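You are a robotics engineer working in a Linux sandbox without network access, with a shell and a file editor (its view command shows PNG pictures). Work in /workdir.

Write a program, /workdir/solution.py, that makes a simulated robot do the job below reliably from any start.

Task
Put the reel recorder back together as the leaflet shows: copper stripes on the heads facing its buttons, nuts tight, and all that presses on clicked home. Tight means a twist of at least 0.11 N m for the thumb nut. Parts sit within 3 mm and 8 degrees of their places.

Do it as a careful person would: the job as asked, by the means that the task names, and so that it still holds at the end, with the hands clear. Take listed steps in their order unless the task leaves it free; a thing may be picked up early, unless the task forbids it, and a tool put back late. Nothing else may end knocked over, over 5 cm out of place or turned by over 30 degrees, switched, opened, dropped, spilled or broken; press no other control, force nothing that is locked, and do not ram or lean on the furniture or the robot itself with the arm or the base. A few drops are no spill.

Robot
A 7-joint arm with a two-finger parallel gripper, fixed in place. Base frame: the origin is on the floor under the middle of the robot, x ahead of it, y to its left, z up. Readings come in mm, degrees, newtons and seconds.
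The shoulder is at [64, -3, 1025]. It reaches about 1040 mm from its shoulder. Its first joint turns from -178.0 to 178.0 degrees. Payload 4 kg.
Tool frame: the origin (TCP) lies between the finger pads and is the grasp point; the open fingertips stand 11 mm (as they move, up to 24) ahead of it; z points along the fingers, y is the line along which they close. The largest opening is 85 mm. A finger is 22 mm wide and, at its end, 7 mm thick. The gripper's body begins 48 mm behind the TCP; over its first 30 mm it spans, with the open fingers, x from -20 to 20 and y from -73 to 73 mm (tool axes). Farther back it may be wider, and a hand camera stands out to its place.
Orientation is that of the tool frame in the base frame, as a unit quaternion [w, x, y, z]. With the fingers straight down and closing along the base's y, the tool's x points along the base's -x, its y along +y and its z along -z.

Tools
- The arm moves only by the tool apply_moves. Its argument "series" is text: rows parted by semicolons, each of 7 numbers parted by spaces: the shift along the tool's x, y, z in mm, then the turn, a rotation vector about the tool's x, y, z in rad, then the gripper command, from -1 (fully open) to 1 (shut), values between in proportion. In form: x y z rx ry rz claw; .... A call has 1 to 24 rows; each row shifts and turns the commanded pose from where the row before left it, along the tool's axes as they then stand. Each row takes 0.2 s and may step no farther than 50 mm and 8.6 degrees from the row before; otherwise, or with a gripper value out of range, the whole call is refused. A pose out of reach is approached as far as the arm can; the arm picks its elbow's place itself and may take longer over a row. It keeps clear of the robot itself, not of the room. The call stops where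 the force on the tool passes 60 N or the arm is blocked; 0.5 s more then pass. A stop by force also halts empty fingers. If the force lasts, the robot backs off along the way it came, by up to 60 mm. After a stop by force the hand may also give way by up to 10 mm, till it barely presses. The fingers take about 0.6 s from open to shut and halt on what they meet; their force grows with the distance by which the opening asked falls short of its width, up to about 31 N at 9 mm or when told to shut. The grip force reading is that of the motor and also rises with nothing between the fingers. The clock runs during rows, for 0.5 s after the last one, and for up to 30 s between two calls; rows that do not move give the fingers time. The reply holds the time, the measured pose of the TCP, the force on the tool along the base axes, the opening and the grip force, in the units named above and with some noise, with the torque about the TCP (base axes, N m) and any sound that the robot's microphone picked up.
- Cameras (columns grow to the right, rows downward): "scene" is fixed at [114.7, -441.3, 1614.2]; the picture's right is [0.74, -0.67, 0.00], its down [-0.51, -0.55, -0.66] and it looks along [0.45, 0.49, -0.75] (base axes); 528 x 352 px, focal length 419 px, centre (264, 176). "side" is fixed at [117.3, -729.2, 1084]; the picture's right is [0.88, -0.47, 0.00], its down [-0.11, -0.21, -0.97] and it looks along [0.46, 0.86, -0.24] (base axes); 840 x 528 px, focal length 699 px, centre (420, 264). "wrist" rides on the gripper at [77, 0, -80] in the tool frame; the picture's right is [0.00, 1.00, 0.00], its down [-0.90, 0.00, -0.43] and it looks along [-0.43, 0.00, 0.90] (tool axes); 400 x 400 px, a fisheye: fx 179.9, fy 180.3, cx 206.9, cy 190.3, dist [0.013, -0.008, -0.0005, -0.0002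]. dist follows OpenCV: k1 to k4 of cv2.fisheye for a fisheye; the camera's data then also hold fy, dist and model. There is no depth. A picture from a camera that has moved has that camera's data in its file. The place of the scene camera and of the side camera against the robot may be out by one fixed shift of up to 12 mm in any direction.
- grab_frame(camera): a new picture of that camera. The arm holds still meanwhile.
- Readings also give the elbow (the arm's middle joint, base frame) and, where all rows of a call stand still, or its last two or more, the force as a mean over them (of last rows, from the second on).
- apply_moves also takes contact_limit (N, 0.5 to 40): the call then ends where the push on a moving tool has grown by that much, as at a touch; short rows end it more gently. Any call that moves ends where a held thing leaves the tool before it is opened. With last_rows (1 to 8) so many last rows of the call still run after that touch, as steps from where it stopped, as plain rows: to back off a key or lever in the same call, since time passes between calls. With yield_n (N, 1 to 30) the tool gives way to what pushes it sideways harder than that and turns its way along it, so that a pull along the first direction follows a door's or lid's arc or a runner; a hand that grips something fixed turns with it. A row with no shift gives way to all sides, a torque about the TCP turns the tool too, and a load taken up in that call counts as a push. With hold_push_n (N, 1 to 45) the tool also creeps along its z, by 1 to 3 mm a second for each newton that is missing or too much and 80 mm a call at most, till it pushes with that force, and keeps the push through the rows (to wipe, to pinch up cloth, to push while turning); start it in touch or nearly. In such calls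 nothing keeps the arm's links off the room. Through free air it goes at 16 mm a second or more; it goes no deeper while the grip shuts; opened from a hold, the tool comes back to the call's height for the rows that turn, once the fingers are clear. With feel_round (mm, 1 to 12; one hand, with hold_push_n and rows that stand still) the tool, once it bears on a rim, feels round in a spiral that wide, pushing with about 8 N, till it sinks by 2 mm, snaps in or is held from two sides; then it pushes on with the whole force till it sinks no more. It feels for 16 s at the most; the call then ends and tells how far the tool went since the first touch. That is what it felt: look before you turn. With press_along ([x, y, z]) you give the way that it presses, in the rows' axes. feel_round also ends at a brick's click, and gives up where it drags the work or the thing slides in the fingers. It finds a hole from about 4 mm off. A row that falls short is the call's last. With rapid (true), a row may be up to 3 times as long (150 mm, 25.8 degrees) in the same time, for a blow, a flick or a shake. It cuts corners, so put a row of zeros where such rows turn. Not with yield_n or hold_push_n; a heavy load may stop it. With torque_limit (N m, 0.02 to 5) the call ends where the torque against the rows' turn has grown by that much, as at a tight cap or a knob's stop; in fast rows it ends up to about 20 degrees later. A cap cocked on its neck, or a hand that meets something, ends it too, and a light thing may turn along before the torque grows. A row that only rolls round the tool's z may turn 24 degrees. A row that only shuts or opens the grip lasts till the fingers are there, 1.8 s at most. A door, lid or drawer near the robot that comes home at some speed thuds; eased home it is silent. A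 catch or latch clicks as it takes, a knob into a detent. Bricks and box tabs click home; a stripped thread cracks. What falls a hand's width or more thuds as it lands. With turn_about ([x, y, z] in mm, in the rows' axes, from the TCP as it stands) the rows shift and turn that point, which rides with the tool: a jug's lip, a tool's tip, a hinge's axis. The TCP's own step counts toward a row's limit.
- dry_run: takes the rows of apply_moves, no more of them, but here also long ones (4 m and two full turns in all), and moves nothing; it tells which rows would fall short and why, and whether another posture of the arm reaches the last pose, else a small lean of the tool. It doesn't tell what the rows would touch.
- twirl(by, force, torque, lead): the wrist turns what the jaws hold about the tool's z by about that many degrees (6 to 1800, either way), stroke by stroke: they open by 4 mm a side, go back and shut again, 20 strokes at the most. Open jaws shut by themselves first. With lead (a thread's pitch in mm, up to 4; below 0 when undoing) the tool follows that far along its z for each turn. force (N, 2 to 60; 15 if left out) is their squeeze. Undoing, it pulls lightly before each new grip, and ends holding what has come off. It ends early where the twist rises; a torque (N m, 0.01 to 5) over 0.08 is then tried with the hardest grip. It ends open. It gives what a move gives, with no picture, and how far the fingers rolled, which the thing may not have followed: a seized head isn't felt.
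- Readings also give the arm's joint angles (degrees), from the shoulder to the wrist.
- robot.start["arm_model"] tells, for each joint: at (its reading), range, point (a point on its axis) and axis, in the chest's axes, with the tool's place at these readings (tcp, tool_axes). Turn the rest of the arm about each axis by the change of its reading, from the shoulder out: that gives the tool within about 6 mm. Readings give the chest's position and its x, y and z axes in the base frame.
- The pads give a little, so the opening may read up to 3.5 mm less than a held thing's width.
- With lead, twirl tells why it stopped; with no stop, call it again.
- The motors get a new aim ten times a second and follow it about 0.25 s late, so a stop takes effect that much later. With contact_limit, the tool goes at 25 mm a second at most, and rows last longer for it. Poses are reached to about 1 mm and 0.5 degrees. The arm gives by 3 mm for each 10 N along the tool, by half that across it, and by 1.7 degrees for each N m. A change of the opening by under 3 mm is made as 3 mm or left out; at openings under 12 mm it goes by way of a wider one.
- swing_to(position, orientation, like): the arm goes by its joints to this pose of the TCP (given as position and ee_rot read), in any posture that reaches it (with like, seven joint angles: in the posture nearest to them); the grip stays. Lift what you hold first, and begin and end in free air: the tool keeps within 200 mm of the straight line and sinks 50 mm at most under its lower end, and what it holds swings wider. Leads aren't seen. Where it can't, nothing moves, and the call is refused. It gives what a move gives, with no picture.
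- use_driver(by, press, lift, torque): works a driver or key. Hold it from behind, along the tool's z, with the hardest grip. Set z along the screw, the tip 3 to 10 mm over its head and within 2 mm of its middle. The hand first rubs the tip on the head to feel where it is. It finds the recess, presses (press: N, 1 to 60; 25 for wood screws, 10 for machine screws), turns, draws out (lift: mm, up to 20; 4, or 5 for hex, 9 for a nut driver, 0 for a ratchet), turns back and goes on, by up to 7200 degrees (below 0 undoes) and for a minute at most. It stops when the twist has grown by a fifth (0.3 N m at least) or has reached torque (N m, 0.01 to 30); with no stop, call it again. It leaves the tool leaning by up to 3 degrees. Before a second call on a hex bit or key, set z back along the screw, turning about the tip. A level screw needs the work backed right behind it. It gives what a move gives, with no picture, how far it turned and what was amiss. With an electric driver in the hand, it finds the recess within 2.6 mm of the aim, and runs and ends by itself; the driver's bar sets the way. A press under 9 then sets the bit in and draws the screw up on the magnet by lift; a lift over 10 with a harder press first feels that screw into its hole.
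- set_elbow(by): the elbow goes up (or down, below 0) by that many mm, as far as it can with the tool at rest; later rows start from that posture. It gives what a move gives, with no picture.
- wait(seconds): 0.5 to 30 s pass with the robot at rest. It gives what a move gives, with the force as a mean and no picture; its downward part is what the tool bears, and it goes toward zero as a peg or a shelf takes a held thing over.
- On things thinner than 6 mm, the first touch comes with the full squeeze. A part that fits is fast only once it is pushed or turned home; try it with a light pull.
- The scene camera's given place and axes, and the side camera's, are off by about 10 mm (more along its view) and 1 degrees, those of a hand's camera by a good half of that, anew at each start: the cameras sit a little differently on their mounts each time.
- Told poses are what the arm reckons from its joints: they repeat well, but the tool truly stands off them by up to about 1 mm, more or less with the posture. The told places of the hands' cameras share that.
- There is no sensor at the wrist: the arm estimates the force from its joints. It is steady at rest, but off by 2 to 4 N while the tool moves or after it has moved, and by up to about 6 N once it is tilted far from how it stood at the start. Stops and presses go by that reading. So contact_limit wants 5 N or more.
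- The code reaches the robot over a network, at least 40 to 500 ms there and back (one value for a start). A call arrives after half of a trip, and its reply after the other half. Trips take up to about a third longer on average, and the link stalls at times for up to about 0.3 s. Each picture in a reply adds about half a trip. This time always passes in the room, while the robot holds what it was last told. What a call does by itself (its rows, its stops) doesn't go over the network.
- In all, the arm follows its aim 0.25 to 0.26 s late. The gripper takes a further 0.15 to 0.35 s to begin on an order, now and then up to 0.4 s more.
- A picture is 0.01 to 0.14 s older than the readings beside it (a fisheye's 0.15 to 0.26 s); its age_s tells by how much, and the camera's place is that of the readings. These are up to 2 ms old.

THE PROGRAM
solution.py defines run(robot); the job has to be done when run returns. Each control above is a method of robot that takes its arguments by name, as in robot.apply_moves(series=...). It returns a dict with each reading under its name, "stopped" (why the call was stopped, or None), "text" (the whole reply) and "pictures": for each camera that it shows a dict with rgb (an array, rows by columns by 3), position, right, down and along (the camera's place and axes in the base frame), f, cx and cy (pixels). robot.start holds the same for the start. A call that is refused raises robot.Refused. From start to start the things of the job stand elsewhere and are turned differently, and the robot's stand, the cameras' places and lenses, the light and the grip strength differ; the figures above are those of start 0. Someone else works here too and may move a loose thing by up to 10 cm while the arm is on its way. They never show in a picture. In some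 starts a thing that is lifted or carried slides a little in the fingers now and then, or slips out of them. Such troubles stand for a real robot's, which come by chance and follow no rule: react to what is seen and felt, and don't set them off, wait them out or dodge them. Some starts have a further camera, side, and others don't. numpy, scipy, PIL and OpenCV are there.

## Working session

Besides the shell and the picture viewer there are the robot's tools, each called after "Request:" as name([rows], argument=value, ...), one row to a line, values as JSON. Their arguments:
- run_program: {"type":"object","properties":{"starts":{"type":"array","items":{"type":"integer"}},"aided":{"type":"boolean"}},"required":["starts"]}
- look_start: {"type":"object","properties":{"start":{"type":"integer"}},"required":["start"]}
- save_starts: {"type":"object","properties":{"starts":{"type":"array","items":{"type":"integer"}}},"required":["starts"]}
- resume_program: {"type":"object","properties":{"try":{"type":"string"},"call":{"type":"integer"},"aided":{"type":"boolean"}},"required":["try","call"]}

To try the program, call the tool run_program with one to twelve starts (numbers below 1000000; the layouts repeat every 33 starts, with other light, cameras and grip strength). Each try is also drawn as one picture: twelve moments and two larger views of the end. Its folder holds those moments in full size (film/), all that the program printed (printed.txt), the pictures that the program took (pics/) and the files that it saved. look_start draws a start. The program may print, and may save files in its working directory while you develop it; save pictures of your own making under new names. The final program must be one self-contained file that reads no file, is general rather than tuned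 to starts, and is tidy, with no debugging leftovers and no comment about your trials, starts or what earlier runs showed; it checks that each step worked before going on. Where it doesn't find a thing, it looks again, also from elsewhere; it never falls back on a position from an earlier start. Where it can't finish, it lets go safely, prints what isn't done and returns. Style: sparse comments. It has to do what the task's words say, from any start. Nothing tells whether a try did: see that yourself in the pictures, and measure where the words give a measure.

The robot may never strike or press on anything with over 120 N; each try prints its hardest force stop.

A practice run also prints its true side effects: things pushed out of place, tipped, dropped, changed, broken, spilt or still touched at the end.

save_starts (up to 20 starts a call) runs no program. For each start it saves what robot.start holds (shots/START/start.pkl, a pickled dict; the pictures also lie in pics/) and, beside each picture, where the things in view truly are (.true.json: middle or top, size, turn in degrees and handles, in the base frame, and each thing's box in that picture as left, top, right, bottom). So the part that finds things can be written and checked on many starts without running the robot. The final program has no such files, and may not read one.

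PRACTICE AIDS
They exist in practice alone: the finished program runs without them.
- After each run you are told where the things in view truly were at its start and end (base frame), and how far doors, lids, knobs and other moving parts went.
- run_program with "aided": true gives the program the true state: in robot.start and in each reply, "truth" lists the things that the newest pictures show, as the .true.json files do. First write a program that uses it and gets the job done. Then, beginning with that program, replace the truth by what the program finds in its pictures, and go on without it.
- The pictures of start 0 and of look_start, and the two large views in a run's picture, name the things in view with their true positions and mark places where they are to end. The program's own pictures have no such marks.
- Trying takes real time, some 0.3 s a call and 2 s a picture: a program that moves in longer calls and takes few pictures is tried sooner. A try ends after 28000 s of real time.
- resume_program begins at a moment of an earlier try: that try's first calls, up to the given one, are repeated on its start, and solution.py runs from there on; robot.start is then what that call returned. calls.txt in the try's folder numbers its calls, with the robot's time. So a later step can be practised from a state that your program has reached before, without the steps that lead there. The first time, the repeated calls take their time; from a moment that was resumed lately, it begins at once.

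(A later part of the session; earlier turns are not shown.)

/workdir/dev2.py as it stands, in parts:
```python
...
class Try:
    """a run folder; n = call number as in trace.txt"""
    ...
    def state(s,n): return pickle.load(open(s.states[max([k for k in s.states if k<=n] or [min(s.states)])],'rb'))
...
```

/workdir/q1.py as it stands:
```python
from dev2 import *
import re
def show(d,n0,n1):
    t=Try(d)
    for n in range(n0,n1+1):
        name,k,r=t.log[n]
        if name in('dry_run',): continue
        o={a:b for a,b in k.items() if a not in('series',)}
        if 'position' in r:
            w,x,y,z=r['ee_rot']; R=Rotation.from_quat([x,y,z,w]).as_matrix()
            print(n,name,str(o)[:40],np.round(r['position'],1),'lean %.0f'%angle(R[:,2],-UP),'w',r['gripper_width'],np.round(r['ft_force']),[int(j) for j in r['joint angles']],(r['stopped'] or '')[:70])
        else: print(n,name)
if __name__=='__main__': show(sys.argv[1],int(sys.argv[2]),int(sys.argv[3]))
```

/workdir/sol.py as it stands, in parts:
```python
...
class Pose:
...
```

Request:
run_program(starts=[28,26,0,3,7,12,16,21,24,31], aided=true)

```text
start 28: the program ran to its end; ended at 1891 s after 1162 calls; force stops 0; side effects: none; picture: runs/027_start28/film.png
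truly, at the start (base frame, mm): reel recorder deck middle [521.0, 65.0, 804.0], turned -91.0 degrees; reel table middle [679.0, 387.0, 753.0], turned 58.0 degrees; full tape reel middle [589.0, 319.0, 767.0], turned -91.0 degrees; guide roller middle [370.0, 144.0, 755.0], turned -133.0 degrees; reel table middle [585.0, -349.0, 754.0], turned -34.0 degrees; empty tape reel middle [582.0, -191.0, 767.0], turned -91.0 degrees; guide roller middle [411.0, -270.0, 755.0], turned -168.0 degrees; pinch roller middle [368.0, 64.0, 755.0], turned 54.0 degrees; reel keeper middle [479.0, 415.0, 759.0], turned 101.0 degrees; control knob middle [327.0, 363.0, 757.0], turned -144.0 degrees; reel keeper middle [326.0, -284.0, 759.0], turned -7.0 degrees; control knob middle [342.0, 548.0, 752.0], turned -179.0 degrees; thumb nut middle [434.0, 532.0, 751.0], turned 129.0 degrees; thumb nut middle [362.0, -178.0, 755.0], turned -59.0 degrees; thumb nut middle [496.0, -307.0, 755.0], turned -11.0 degrees; erase head middle [361.0, 8.0, 759.0], turned -104.0 degrees
truly, at the end (base frame, mm): reel recorder deck middle [521.0, 65.0, 804.0], turned -91.0 degrees; reel table middle [679.0, 387.0, 753.0], turned 58.0 degrees; full tape reel middle [589.0, 319.0, 767.0], turned -91.0 degrees; guide roller middle [370.0, 144.0, 755.0], turned -133.0 degrees; reel table middle [585.0, -349.0, 754.0], turned -34.0 degrees; empty tape reel middle [492.0, -211.0, 755.0], turned -120.0 degrees; guide roller middle [411.0, -270.0, 755.0], turned -168.0 degrees; pinch roller middle [368.0, 64.0, 755.0], turned 54.0 degrees; reel keeper middle [479.0, 415.0, 759.0], turned 101.0 degrees; control knob middle [327.0, 363.0, 757.0], turned -144.0 degrees; reel keeper middle [326.0, -284.0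, 759.0], turned -7.0 degrees; control knob middle [342.0, 548.0, 752.0], turned -179.0 degrees; thumb nut middle [434.0, 532.0, 751.0], turned 129.0 degrees; thumb nut middle [362.0, -178.0, 755.0], turned -59.0 degrees; thumb nut middle [496.0, -307.0, 755.0], turned -11.0 degrees; erase head middle [471.0, 98.0, 834.0], turned -91.0 degrees
play head: it slipped out of the fingers; trying again
play head: it may have lain under the empty reel; trying again
play head: the play head is no longer where it lay; trying again
play head: the play head is no longer where it lay; trying again
play head: the play head is no longer where it lay; trying again
play head: the play head is no longer where it lay; trying again
play head: the play head is no longer where it lay; trying again
play head: the play head is no longer where it lay; trying again
play head: the play head is no longer where it lay; trying again
play head: the play head is no longer where it lay; trying again
play head: the play head lies otherwise than it seemed; trying again
Stopped at the play head: the play head is no longer where it lay. Not fitted: play head, head cover, guide roller, guide roller, pinch roller, thumb nut, thumb nut, thumb nut, reel table, reel table, full reel, empty reel, reel keeper, reel keeper, red cap, green cap, knob, knob.
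real 2103 s, in calls 1695 s

start 26: the program ran to its end; ended at 2398 s after 1460 calls; force stops 0; side effects: none; picture: runs/027_start26/film.png
truly, at the start (base frame, mm): reel recorder deck middle [477.0, 37.0, 804.0], turned -90.0 degrees; reel table middle [550.0, 244.0, 754.0], turned 116.0 degrees; full tape reel middle [543.0, 292.0, 767.0], turned -90.0 degrees; guide roller middle [369.0, 406.0, 755.0], turned 166.0 degrees; reel table middle [492.0, -419.0, 754.0], turned -172.0 degrees; empty tape reel middle [542.0, -218.0, 767.0], turned -90.0 degrees; guide roller middle [356.0, -227.0, 755.0], turned -39.0 degrees; pinch roller middle [254.0, -242.0, 746.0], turned -12.0 degrees; reel keeper middle [476.0, 472.0, 759.0], turned -111.0 degrees; control knob middle [243.0, 242.0, 752.0], turned -100.0 degrees; reel keeper middle [313.0, -301.0, 759.0], turned 81.0 degrees; control knob middle [249.0, 475.0, 748.0], turned -35.0 degrees; thumb nut middle [301.0, 470.0, 755.0], turned 152.0 degrees; thumb nut middle [416.0, -309.0, 755.0], turned 99.0 degrees; thumb nut middle [311.0, -36.0, 755.0], turned -70.0 degrees; erase head middle [377.0, 358.0, 759.0], turned 65.0 degrees
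truly, at the end (base frame, mm): reel recorder deck middle [478.0, 37.0, 804.0], turned -90.0 degrees; reel table middle [523.0, -33.0, 829.0], turned 62.0 degrees; full tape reel middle [511.0, 149.0, 836.0], turned -91.0 degrees; guide roller middle [435.0, 153.0, 834.0], turned 83.0 degrees; reel table middle [523.0, 107.0, 829.0], turned -65.0 degrees; empty tape reel middle [420.0, -248.0, 755.0], turned -114.0 degrees; guide roller middle [434.0, -78.0, 834.0], turned -20.0 degrees; pinch roller middle [417.0, -22.0, 834.0], turned -12.0 degrees; reel keeper middle [476.0, 472.0, 759.0], turned -111.0 degrees; control knob middle [243.0, 242.0, 752.0], turned -100.0 degrees; reel keeper middle [313.0, -301.0, 759.0], turned 81.0 degrees; control knob middle [249.0, 475.0, 748.0], turned -35.0 degrees; thumb nut middle [417.0, -22.0, 847.0], turned 176.0 degrees; thumb nut middle [434.0, -77.0, 847.0], turned -142.0 degrees; thumb nut middle [435.0, 152.0, 847.0], turned 40.0 degrees; erase head middle [428.0, 71.0, 834.0], turned -90.0 degrees
guide roller: it slipped out of the fingers; trying again
reel table: it slipped out of the fingers; trying again
reel table: it may have lain under the empty reel; trying again
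reel table: it may have lain under the full reel; trying again
full reel: it slipped out of the fingers; trying again
full reel: there is no way to grip the full reel; trying again
full reel: the full reel is no longer where it lay; trying again
full reel: there is no way to grip the full reel; trying again
full reel: there is no way to grip the full reel; trying again
full reel: there is no way to grip the full reel; trying again
full reel: there is no way to grip the full reel; trying again
full reel: there is no way to grip the full reel; trying again
full reel: there is no way to grip the full reel; trying again
full reel: there is no way to grip the full reel; trying again
full reel: there is no way to grip the full reel; trying again
Stopped at the full reel: there is no way to grip the full reel. Not fitted: full reel, empty reel, reel keeper, reel keeper, red cap, green cap, knob, knob.
real 4209 s, in calls 3954 s

start 0: the program ran to its end; ended at 2066 s after 1069 calls; force stops 0; side effects: none; picture: runs/027_start0/film.png
truly, at the start (base frame, mm): reel recorder deck middle [570.0, 150.0, 804.0], turned -90.0 degrees; reel table middle [613.0, 591.0, 754.0], turned -72.0 degrees; full tape reel middle [635.0, 405.0, 767.0], turned -90.0 degrees; guide roller middle [351.0, 495.0, 748.0], turned 88.0 degrees; reel table middle [728.0, -272.0, 752.0], turned 59.0 degrees; empty tape reel middle [635.0, -105.0, 767.0], turned -90.0 degrees; guide roller middle [484.0, -271.0, 755.0], turned 7.0 degrees; pinch roller middle [353.0, -21.0, 751.0], turned 109.0 degrees; reel keeper middle [532.0, 543.0, 759.0], turned -143.0 degrees; control knob middle [350.0, 594.0, 753.0], turned 0.0 degrees; reel keeper middle [392.0, -143.0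, 759.0], turned -166.0 degrees; control knob middle [365.0, 237.0, 757.0], turned -92.0 degrees; thumb nut middle [436.0, 542.0, 755.0], turned 73.0 degrees; thumb nut middle [529.0, -319.0, 751.0], turned -166.0 degrees; thumb nut middle [416.0, 8.0, 755.0], turned 37.0 degrees; erase head middle [346.0, 399.0, 754.0], turned 166.0 degrees
truly, at the end (base frame, mm): reel recorder deck middle [570.0, 150.0, 804.0], turned -90.0 degrees; reel table middle [616.0, 220.0, 829.0], turned -92.0 degrees; full tape reel middle [620.0, 260.0, 837.0], turned -92.0 degrees; guide roller middle [528.0, 264.0, 834.0], turned 98.0 degrees; reel table middle [615.0, 79.0, 829.0], turned 73.0 degrees; empty tape reel middle [635.0, -105.0, 767.0], turned -90.0 degrees; guide roller middle [527.0, 34.0, 834.0], turned 43.0 degrees; pinch roller middle [511.0, 90.0, 834.0], turned 127.0 degrees; reel keeper middle [532.0, 543.0, 759.0], turned -143.0 degrees; control knob middle [349.0, 594.0, 753.0], turned 0.0 degrees; reel keeper middle [392.0, -143.0, 759.0], turned -166.0 degrees; control knob middle [365.0, 237.0, 757.0], turned -92.0 degrees; thumb nut middle [510.0, 90.0, 847.0], turned 130.0 degrees; thumb nut middle [527.0, 35.0, 847.0], turned 71.0 degrees; thumb nut middle [527.0, 265.0, 847.0], turned 154.0 degrees; erase head middle [520.0, 183.0, 834.0], turned -90.0 degrees
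pinch roller: it slipped out of the fingers; trying again
reel table: it slipped out of the fingers; trying again
full reel: it slipped out of the fingers; trying again
full reel: there is no way to grip the full reel; trying again
full reel: there is no way to grip the full reel; trying again
full reel: there is no way to grip the full reel; trying again
full reel: there is no way to grip the full reel; trying again
full reel: there is no way to grip the full reel; trying again
full reel: there is no way to grip the full reel; trying again
full reel: there is no way to grip the full reel; trying again
full reel: the full reel is no longer where it lay; trying again
full reel: there is no way to grip the full reel; trying again
full reel: there is no way to grip the full reel; trying again
Stopped at the full reel: there is no way to grip the full reel. Not fitted: full reel, empty reel, reel keeper, reel keeper, red cap, green cap, knob, knob.
real 3769 s, in calls 3586 s

start 3: the program ran to its end; ended at 2180 s after 1229 calls; force stops 0; side effects: none; picture: runs/027_start3/film.png
truly, at the start (base frame, mm): reel recorder deck middle [478.0, 115.0, 804.0], turned -90.0 degrees; reel table middle [629.0, 545.0, 754.0], turned 156.0 degrees; full tape reel middle [543.0, 370.0, 767.0], turned -90.0 degrees; guide roller middle [283.0, 418.0, 755.0], turned 41.0 degrees; reel table middle [607.0, -202.0, 754.0], turned -147.0 degrees; empty tape reel middle [544.0, -140.0, 767.0], turned -90.0 degrees; guide roller middle [246.0, -20.0, 746.0], turned 123.0 degrees; pinch roller middle [370.0, -234.0, 755.0], turned -76.0 degrees; reel keeper middle [370.0, 547.0, 759.0], turned -30.0 degrees; control knob middle [294.0, 477.0, 757.0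], turned 94.0 degrees; reel keeper middle [366.0, -193.0, 759.0], turned 153.0 degrees; control knob middle [391.0, 296.0, 757.0], turned -126.0 degrees; thumb nut middle [446.0, 344.0, 755.0], turned -95.0 degrees; thumb nut middle [473.0, -332.0, 755.0], turned -14.0 degrees; thumb nut middle [333.0, 124.0, 755.0], turned -47.0 degrees; erase head middle [437.0, 510.0, 759.0], turned -179.0 degrees
truly, at the end (base frame, mm): reel recorder deck middle [478.0, 115.0, 804.0], turned -90.0 degrees; reel table middle [523.0, 186.0, 829.0], turned 150.0 degrees; full tape reel middle [523.0, 186.0, 840.0], turned -93.0 degrees; guide roller middle [435.0, 230.0, 834.0], turned -6.0 degrees; reel table middle [524.0, 45.0, 829.0], turned -124.0 degrees; empty tape reel middle [512.0, -58.0, 802.0], turned -52.0 degrees; guide roller middle [435.0, 1.0, 834.0], turned 160.0 degrees; pinch roller middle [418.0, 55.0, 834.0], turned -7.0 degrees; reel keeper middle [370.0, 547.0, 759.0], turned -30.0 degrees; control knob middle [294.0, 477.0, 757.0], turned 94.0 degrees; reel keeper middle [366.0, -193.0, 759.0], turned 153.0 degrees; control knob middle [391.0, 296.0, 757.0], turned -126.0 degrees; thumb nut middle [435.0, 230.0, 847.0], turned -21.0 degrees; thumb nut middle [418.0, 55.0, 847.0], turned -175.0 degrees; thumb nut middle [435.0, 0.0, 847.0], turned 39.0 degrees; erase head middle [428.0, 148.0, 834.0], turned -89.0 degrees
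erase head: it slipped out of the fingers; trying again
erase head: the erase head lies otherwise than it seemed; trying again
erase head: it slipped out of the fingers; trying again
pinch roller: it slipped out of the fingers; trying again
thumb nut: it slipped out of the fingers; trying again
empty reel: it slipped out of the fingers; trying again
empty reel: the empty reel is no longer where it lay; trying again
empty reel: there is no way to grip the empty reel; trying again
empty reel: there is no way to grip the empty reel; trying again
empty reel: there is no way to grip the empty reel; trying again
empty reel: there is no way to grip the empty reel; trying again
empty reel: there is no way to grip the empty reel; trying again
empty reel: there is no way to grip the empty reel; trying again
empty reel: there is no way to grip the empty reel; trying again
empty reel: there is no way to grip the empty reel; trying again
empty reel: the empty reel is no longer where it lay; trying again
Stopped at the empty reel: there is no way to grip the empty reel. Not fitted: empty reel, reel keeper, reel keeper, red cap, green cap, knob, knob.
real 4141 s, in calls 3898 s

start 7: the program ran to its end; ended at 2171 s after 1156 calls; force stops 0; side effects: none; picture: runs/027_start7/film.png
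truly, at the start (base frame, mm): reel recorder deck middle [420.0, 100.0, 804.0], turned -90.0 degrees; reel table middle [537.0, 535.0, 754.0], turned -139.0 degrees; full tape reel middle [485.0, 355.0, 767.0], turned -90.0 degrees; guide roller middle [276.0, 174.0, 755.0], turned 157.0 degrees; reel table middle [468.0, -109.0, 754.0], turned 90.0 degrees; empty tape reel middle [485.0, -155.0, 767.0], turned -90.0 degrees; guide roller middle [390.0, -350.0, 755.0], turned -149.0 degrees; pinch roller middle [270.0, -90.0, 755.0], turned 84.0 degrees; reel keeper middle [418.0, 574.0, 750.0], turned 47.0 degrees; control knob middle [235.0, 400.0, 757.0], turned 87.0 degrees; reel keeper middle [391.0, -311.0, 759.0], turned -15.0 degrees; control knob middle [199.0, 353.0, 753.0], turned -171.0 degrees; thumb nut middle [247.0, 545.0, 755.0], turned 55.0 degrees; thumb nut middle [271.0, -321.0, 755.0], turned 55.0 degrees; thumb nut middle [223.0, -144.0, 755.0], turned -98.0 degrees; erase head middle [227.0, 153.0, 759.0], turned 59.0 degrees
truly, at the end (base frame, mm): reel recorder deck middle [420.0, 100.0, 804.0], turned -90.0 degrees; reel table middle [465.0, 30.0, 829.0], turned -175.0 degrees; full tape reel middle [465.0, 170.0, 840.0], turned -89.0 degrees; reel table middle [465.0, 170.0, 829.0], turned -180.0 degrees; empty tape reel middle [466.0, 30.0, 840.0], turned -90.0 degrees; guide roller middle [377.0, -15.0, 834.0], turned 169.0 degrees; pinch roller middle [360.0, 40.0, 834.0], turned 89.0 degrees; reel keeper middle [465.0, 170.0, 857.0], turned 9.0 degrees; control knob middle [325.0, 173.0, 833.0], turned 53.0 degrees; reel keeper middle [465.0, 30.0, 857.0], turned 29.0 degrees; control knob middle [325.0, 218.0, 833.0], turned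 -123.0 degrees; thumb nut middle [377.0, 215.0, 847.0], turned 100.0 degrees; thumb nut middle [360.0, 40.0, 847.0], turned -147.0 degrees; thumb nut middle [377.0, -15.0, 847.0], turned 38.0 degrees; erase head middle [370.0, 133.0, 834.0], turned -90.0 degrees; play head middle [370.0, 97.0, 834.0], turned -90.0 degrees
erase head: it slipped out of the fingers; trying again
erase head: it slipped out of the fingers; trying again
play head: it slipped out of the fingers; trying again
head cover: it slipped out of the fingers; trying again
guide roller: it slipped out of the fingers; trying again
reel table: it slipped out of the fingers; trying again
full reel: it slipped out of the fingers; trying again
green cap: it slipped out of the fingers; trying again
The recorder is together.
real 4516 s, in calls 4347 s

start 12: the program ran to its end; ended at 2633 s after 1828 calls; force stops 0; side effects: none; picture: runs/027_start12/film.png
truly, at the start (base frame, mm): reel recorder deck middle [520.0, 150.0, 804.0], turned -90.0 degrees; reel table middle [656.0, 568.0, 754.0], turned -49.0 degrees; full tape reel middle [585.0, 405.0, 767.0], turned -90.0 degrees; guide roller middle [495.0, 539.0, 755.0], turned -9.0 degrees; reel table middle [632.0, -209.0, 754.0], turned 77.0 degrees; empty tape reel middle [585.0, -105.0, 767.0], turned -90.0 degrees; guide roller middle [335.0, 12.0, 755.0], turned 92.0 degrees; pinch roller middle [375.0, -238.0, 755.0], turned -132.0 degrees; reel keeper middle [451.0, 626.0, 750.0], turned 0.0 degrees; control knob middle [333.0, 184.0, 757.0], turned 96.0 degrees; reel keeper middle [441.0, -290.0, 759.0], turned 47.0 degrees; control knob middle [315.0, 369.0, 757.0], turned 152.0 degrees; thumb nut middle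 [414.0, 565.0, 755.0], turned 93.0 degrees; thumb nut middle [514.0, -199.0, 755.0], turned 178.0 degrees; thumb nut middle [370.0, 123.0, 755.0], turned 44.0 degrees; erase head middle [317.0, 589.0, 759.0], turned -123.0 degrees
truly, at the end (base frame, mm): reel recorder deck middle [520.0, 150.0, 804.0], turned -90.0 degrees; reel table middle [656.0, 568.0, 754.0], turned -49.0 degrees; full tape reel middle [438.0, 432.0, 755.0], turned -28.0 degrees; guide roller middle [477.0, 265.0, 834.0], turned -10.0 degrees; reel table middle [632.0, -209.0, 754.0], turned 77.0 degrees; empty tape reel middle [463.0, -142.0, 755.0], turned -122.0 degrees; guide roller middle [477.0, 35.0, 834.0], turned 77.0 degrees; pinch roller middle [460.0, 90.0, 834.0], turned -72.0 degrees; reel keeper middle [451.0, 626.0, 750.0], turned 0.0 degrees; control knob middle [333.0, 184.0, 757.0], turned 96.0 degrees; reel keeper middle [441.0, -290.0, 759.0], turned 47.0 degrees; control knob middle [315.0, 369.0, 757.0], turned 152.0 degrees; thumb nut middle [477.0, 265.0, 847.0], turned 141.0 degrees; thumb nut middle [477.0, 35.0, 847.0], turned -62.0 degrees; thumb nut middle [447.0, 225.0, 830.0], turned 169.0 degrees; erase head middle [470.0, 183.0, 834.0], turned -90.0 degrees
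erase head: it slipped out of the fingers; trying again
guide roller: it slipped out of the fingers; trying again
guide roller: it slipped out of the fingers; trying again
thumb nut: it slipped out of the fingers; trying again
thumb nut: the thumb nut is no longer where it lay; trying again
thumb nut: the thumb nut is no longer where it lay; trying again
thumb nut: the thumb nut is no longer where it lay; trying again
thumb nut: the thumb nut lies otherwise than it seemed; trying again
thumb nut: the thumb nut is no longer where it lay; trying again
thumb nut: the thumb nut is no longer where it lay; trying again
thumb nut: the thumb nut is no longer where it lay; trying again
thumb nut: the thumb nut is no longer where it lay; trying again
thumb nut: it may have lain under the empty reel; trying again
thumb nut: the thumb nut is no longer where it lay; trying again
thumb nut: the thumb nut is no longer where it lay; trying again
thumb nut: it may have lain under the full reel; trying again
thumb nut: it is nowhere in sight; trying again
thumb nut: it is nowhere in sight; trying again
Stopped at the thumb nut: it is nowhere in sight. Not fitted: thumb nut, reel table, reel table, full reel, empty reel, reel keeper, reel keeper, red cap, green cap, knob, knob.
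real 4051 s, in calls 3692 s

start 16: the program ran to its end; ended at 3395 s after 1833 calls; force stops 0; side effects: reel lock0 on the floor; picture: runs/027_start16/film.png
truly, at the start (base frame, mm): reel recorder deck middle [478.0, 98.0, 804.0], turned 92.0 degrees; reel table middle [673.0, 502.0, 753.0], turned -142.0 degrees; full tape reel middle [585.0, 355.0, 767.0], turned -90.0 degrees; guide roller middle [493.0, 330.0, 755.0], turned 151.0 degrees; reel table middle [669.0, -293.0, 754.0], turned 85.0 degrees; empty tape reel middle [585.0, -155.0, 767.0], turned -90.0 degrees; guide roller middle [439.0, -208.0, 755.0], turned -41.0 degrees; pinch roller middle [361.0, -244.0, 755.0], turned -29.0 degrees; reel keeper middle [298.0, 384.0, 750.0], turned -87.0 degrees; control knob middle [317.0, 343.0, 757.0], turned 3.0 degrees; reel keeper middle [521.0, -320.0, 759.0], turned -29.0 degrees; control knob middle [439.0, 555.0, 757.0], turned -113.0 degrees; thumb nut middle [422.0, 507.0, 755.0], turned 54.0 degrees; thumb nut middle [322.0, -137.0, 755.0], turned -174.0 degrees; thumb nut middle [366.0, -196.0, 755.0], turned 156.0 degrees; erase head middle [424.0, 367.0, 759.0], turned 31.0 degrees
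truly, at the end (base frame, mm): reel recorder deck middle [478.0, 98.0, 804.0], turned 92.0 degrees; reel table middle [431.0, 166.0, 829.0], turned -133.0 degrees; full tape reel middle [436.0, 27.0, 840.0], turned -89.0 degrees; reel table middle [435.0, 26.0, 829.0], turned 109.0 degrees; empty tape reel middle [431.0, 166.0, 840.0], turned -88.0 degrees; guide roller middle [526.0, -16.0, 834.0], turned -22.0 degrees; pinch roller middle [536.0, 160.0, 834.0], turned 26.0 degrees; reel keeper middle [-263.0, 590.0, 14.0], turned 13.0 degrees; control knob middle [317.0, 343.0, 757.0], turned 3.0 degrees; reel keeper middle [436.0, 26.0, 857.0], turned 8.0 degrees; control knob middle [439.0, 555.0, 757.0], turned -113.0 degrees; thumb nut middle [517.0, 214.0, 847.0], turned 122.0 degrees; thumb nut middle [525.0, -16.0, 847.0], turned 24.0 degrees; thumb nut middle [536.0, 160.0, 847.0], turned -54.0 degrees; erase head middle [529.0, 67.0, 834.0], turned 92.0 degrees; play head middle [528.0, 103.0, 834.0], turned 93.0 degrees
erase head: it slipped out of the fingers; trying again
thumb nut: it slipped out of the fingers; trying again
reel keeper: it fell off its seat; trying again
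reel keeper: the reel keeper is no longer where it lay; trying again
reel keeper: the reel keeper is no longer where it lay; trying again
reel keeper: the reel keeper is no longer where it lay; trying again
reel keeper: the reel keeper is no longer where it lay; trying again
reel keeper: the reel keeper is no longer where it lay; trying again
reel keeper: the reel keeper is no longer where it lay; trying again
reel keeper: the reel keeper is no longer where it lay; trying again
reel keeper: the reel keeper is no longer where it lay; trying again
reel keeper: it is nowhere in sight; trying again
reel keeper: the reel keeper is no longer where it lay; trying again
Stopped at the reel keeper: the reel keeper is no longer where it lay. Not fitted: reel keeper, red cap, green cap, knob, knob.
real 5810 s, in calls 5517 s

start 21: the program ran to its end; ended at 2909 s after 1860 calls; force stops 0; side effects: none; picture: runs/027_start21/film.png
truly, at the start (base frame, mm): reel recorder deck middle [520.0, 100.0, 804.0], turned -90.0 degrees; reel table middle [710.0, 562.0, 745.0], turned -128.0 degrees; full tape reel middle [585.0, 355.0, 767.0], turned -90.0 degrees; guide roller middle [318.0, 156.0, 755.0], turned 138.0 degrees; reel table middle [685.0, -159.0, 750.0], turned 5.0 degrees; empty tape reel middle [585.0, -155.0, 767.0], turned -90.0 degrees; guide roller middle [482.0, -80.0, 755.0], turned -105.0 degrees; pinch roller middle [362.0, 177.0, 755.0], turned 84.0 degrees; reel keeper middle [426.0, 480.0, 759.0], turned -172.0 degrees; control knob middle [505.0, 466.0, 757.0], turned 24.0 degrees; reel keeper middle [354.0, -32.0, 759.0], turned 35.0 degrees; control knob middle [509.0, 553.0, 757.0], turned -96.0 degrees; thumb nut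 middle [342.0, 416.0, 755.0], turned -2.0 degrees; thumb nut middle [367.0, -178.0, 755.0], turned 128.0 degrees; thumb nut middle [496.0, -274.0, 755.0], turned 176.0 degrees; erase head middle [368.0, 458.0, 759.0], turned 119.0 degrees
truly, at the end (base frame, mm): reel recorder deck middle [520.0, 100.0, 804.0], turned -90.0 degrees; reel table middle [565.0, 30.0, 829.0], turned -154.0 degrees; full tape reel middle [566.0, 170.0, 840.0], turned -90.0 degrees; guide roller middle [478.0, 215.0, 834.0], turned 142.0 degrees; reel table middle [565.0, 170.0, 829.0], turned 21.0 degrees; empty tape reel middle [570.0, 3.0, 839.0], turned -91.0 degrees; guide roller middle [478.0, -15.0, 834.0], turned -157.0 degrees; pinch roller middle [460.0, 40.0, 834.0], turned 77.0 degrees; reel keeper middle [426.0, 480.0, 759.0], turned -172.0 degrees; control knob middle [505.0, 466.0, 757.0], turned 24.0 degrees; reel keeper middle [354.0, -32.0, 759.0], turned 35.0 degrees; control knob middle [509.0, 553.0, 757.0], turned -96.0 degrees; thumb nut middle [477.0, 215.0, 847.0], turned 56.0 degrees; thumb nut middle [477.0, -15.0, 847.0], turned -125.0 degrees; thumb nut middle [460.0, 40.0, 847.0], turned -71.0 degrees; erase head middle [470.0, 133.0, 834.0], turned -90.0 degrees
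erase head: it slipped out of the fingers; trying again
head cover: it slipped out of the fingers; trying again
guide roller: it slipped out of the fingers; trying again
empty reel: it slipped out of the fingers; trying again
empty reel: the empty reel is no longer where it lay; trying again
empty reel: the empty reel is no longer where it lay; trying again
empty reel: the empty reel is no longer where it lay; trying again
empty reel: it is nowhere in sight; trying again
empty reel: it is nowhere in sight; trying again
empty reel: the empty reel is no longer where it lay; trying again
empty reel: it is nowhere in sight; trying again
empty reel: it is nowhere in sight; trying again
empty reel: it is nowhere in sight; trying again
empty reel: it is nowhere in sight; trying again
Stopped at the empty reel: it is nowhere in sight. Not fitted: empty reel, reel keeper, reel keeper, red cap, green cap, knob, knob.
real 4944 s, in calls 4660 s

start 24: the program ran to its end; ended at 2552 s after 1701 calls; force stops 0; side effects: none; picture: runs/027_start24/film.png
truly, at the start (base frame, mm): reel recorder deck middle [400.0, -269.0, 804.0], turned -136.0 degrees; reel table middle [790.0, 8.0, 751.0], turned 43.0 degrees; full tape reel middle [628.0, -137.0, 767.0], turned -136.0 degrees; guide roller middle [475.0, 59.0, 755.0], turned 93.0 degrees; reel table middle [148.0, -685.0, 751.0], turned -15.0 degrees; empty tape reel middle [263.0, -494.0, 767.0], turned -136.0 degrees; guide roller middle [25.0, -532.0, 755.0], turned 155.0 degrees; pinch roller middle [228.0, -172.0, 755.0], turned -120.0 degrees; reel keeper middle [477.0, -74.0, 759.0], turned -100.0 degrees; control knob middle [369.0, -24.0, 757.0], turned -6.0 degrees; reel keeper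 middle [198.0, -344.0, 759.0], turned -48.0 degrees; control knob middle [506.0, 92.0, 757.0], turned 110.0 degrees; thumb nut middle [630.0, 187.0, 746.0], turned 34.0 degrees; thumb nut middle [179.0, -263.0, 755.0], turned -88.0 degrees; thumb nut middle [-3.0, -511.0, 755.0], turned 42.0 degrees; erase head middle [470.0, -20.0, 759.0], turned 45.0 degrees
truly, at the end (base frame, mm): reel recorder deck middle [400.0, -269.0, 804.0], turned -136.0 degrees; reel table middle [790.0, 8.0, 751.0], turned 43.0 degrees; full tape reel middle [592.0, -13.0, 755.0], turned -92.0 degrees; guide roller middle [453.0, -158.0, 834.0], turned 65.0 degrees; reel table middle [148.0, -685.0, 751.0], turned -15.0 degrees; empty tape reel middle [138.0, -488.0, 755.0], turned -175.0 degrees; guide roller middle [25.0, -532.0, 755.0], turned 155.0 degrees; pinch roller middle [228.0, -172.0, 755.0], turned -120.0 degrees; reel keeper middle [478.0, -74.0, 759.0], turned -100.0 degrees; control knob middle [369.0, -24.0, 757.0], turned -6.0 degrees; reel keeper middle [198.0, -344.0, 759.0], turned -48.0 degrees; control knob middle [506.0, 92.0, 757.0], turned 110.0 degrees; thumb nut middle [630.0, 187.0, 746.0], turned 34.0 degrees; thumb nut middle [179.0, -263.0, 755.0], turned -88.0 degrees; thumb nut middle [-3.0, -511.0, 755.0], turned 42.0 degrees; erase head middle [389.0, -211.0, 834.0], turned -137.0 degrees
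head cover: it slipped out of the fingers; trying again
head cover: it did not go home; trying again
guide roller: the guide roller is no longer where it lay; trying again
guide roller: the guide roller is no longer where it lay; trying again
guide roller: the guide roller is no longer where it lay; trying again
guide roller: it may have lain under the empty reel; trying again
guide roller: it may have lain under the full reel; trying again
guide roller: it is nowhere in sight; trying again
guide roller: it is nowhere in sight; trying again
guide roller: it is nowhere in sight; trying again
guide roller: it is nowhere in sight; trying again
guide roller: it is nowhere in sight; trying again
guide roller: it is nowhere in sight; trying again
Stopped at the guide roller: it is nowhere in sight. Not fitted: guide roller, pinch roller, thumb nut, thumb nut, thumb nut, reel table, reel table, full reel, empty reel, reel keeper, reel keeper, red cap, green cap, knob, knob.
real 2947 s, in calls 2516 s

start 31: the program ran to its end; ended at 2470 s after 1958 calls; force stops 0; side effects: reel guide0 on the floor; picture: runs/027_start31/film.png
truly, at the start (base frame, mm): reel recorder deck middle [520.0, 250.0, 804.0], turned -90.0 degrees; reel table middle [552.0, 646.0, 754.0], turned -169.0 degrees; full tape reel middle [585.0, 505.0, 767.0], turned -90.0 degrees; guide roller middle [335.0, 269.0, 755.0], turned 21.0 degrees; reel table middle [682.0, -117.0, 751.0], turned 165.0 degrees; empty tape reel middle [585.0, -5.0, 767.0], turned -90.0 degrees; guide roller middle [335.0, -27.0, 755.0], turned 4.0 degrees; pinch roller middle [430.0, 67.0, 755.0], turned 135.0 degrees; reel keeper middle [397.0, 698.0, 759.0], turned 16.0 degrees; control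 knob middle [498.0, 546.0, 757.0], turned 178.0 degrees; reel keeper middle [437.0, -94.0, 759.0], turned 139.0 degrees; control knob middle [362.0, 547.0, 757.0], turned -71.0 degrees; thumb nut middle [429.0, 464.0, 755.0], turned -144.0 degrees; thumb nut middle [490.0, -37.0, 755.0], turned -98.0 degrees; thumb nut middle [347.0, 86.0, 755.0], turned -59.0 degrees; erase head middle [437.0, 622.0, 759.0], turned 86.0 degrees
truly, at the end (base frame, mm): reel recorder deck middle [520.0, 250.0, 804.0], turned -90.0 degrees; reel table middle [552.0, 646.0, 754.0], turned -169.0 degrees; full tape reel middle [400.0, -18.0, 755.0], turned -89.0 degrees; guide roller middle [276.0, 322.0, 8.0], turned 62.0 degrees; reel table middle [682.0, -117.0, 751.0], turned 165.0 degrees; empty tape reel middle [559.0, -114.0, 755.0], turned -90.0 degrees; guide roller middle [478.0, 365.0, 834.0], turned 36.0 degrees; pinch roller middle [430.0, 67.0, 755.0], turned 135.0 degrees; reel keeper middle [397.0, 698.0, 759.0], turned 16.0 degrees; control knob middle [498.0, 546.0, 757.0], turned 178.0 degrees; reel keeper middle [437.0, -94.0, 759.0], turned 139.0 degrees; control knob middle [362.0, 547.0, 757.0], turned -71.0 degrees; thumb nut middle [429.0, 464.0, 755.0], turned -144.0 degrees; thumb nut middle [490.0, -37.0, 755.0], turned -98.0 degrees; thumb nut middle [347.0, 86.0, 755.0], turned -59.0 degrees; erase head middle [470.0, 283.0, 834.0], turned -90.0 degrees
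head cover: it slipped out of the fingers; trying again
guide roller: it slipped out of the fingers; trying again
guide roller: it may have lain under the empty reel; trying again
guide roller: it may have lain under the full reel; trying again
guide roller: it is nowhere in sight; trying again
guide roller: it is nowhere in sight; trying again
guide roller: it is nowhere in sight; trying again
guide roller: it is nowhere in sight; trying again
guide roller: it is nowhere in sight; trying again
guide roller: it is nowhere in sight; trying again
guide roller: it is nowhere in sight; trying again
guide roller: it is nowhere in sight; trying again
guide roller: it is nowhere in sight; trying again
Stopped at the guide roller: it is nowhere in sight. Not fitted: guide roller, pinch roller, thumb nut, thumb nut, thumb nut, reel table, reel table, full reel, empty reel, reel keeper, reel keeper, red cap, green cap, knob, knob.
real 2884 s, in calls 2442 s
```

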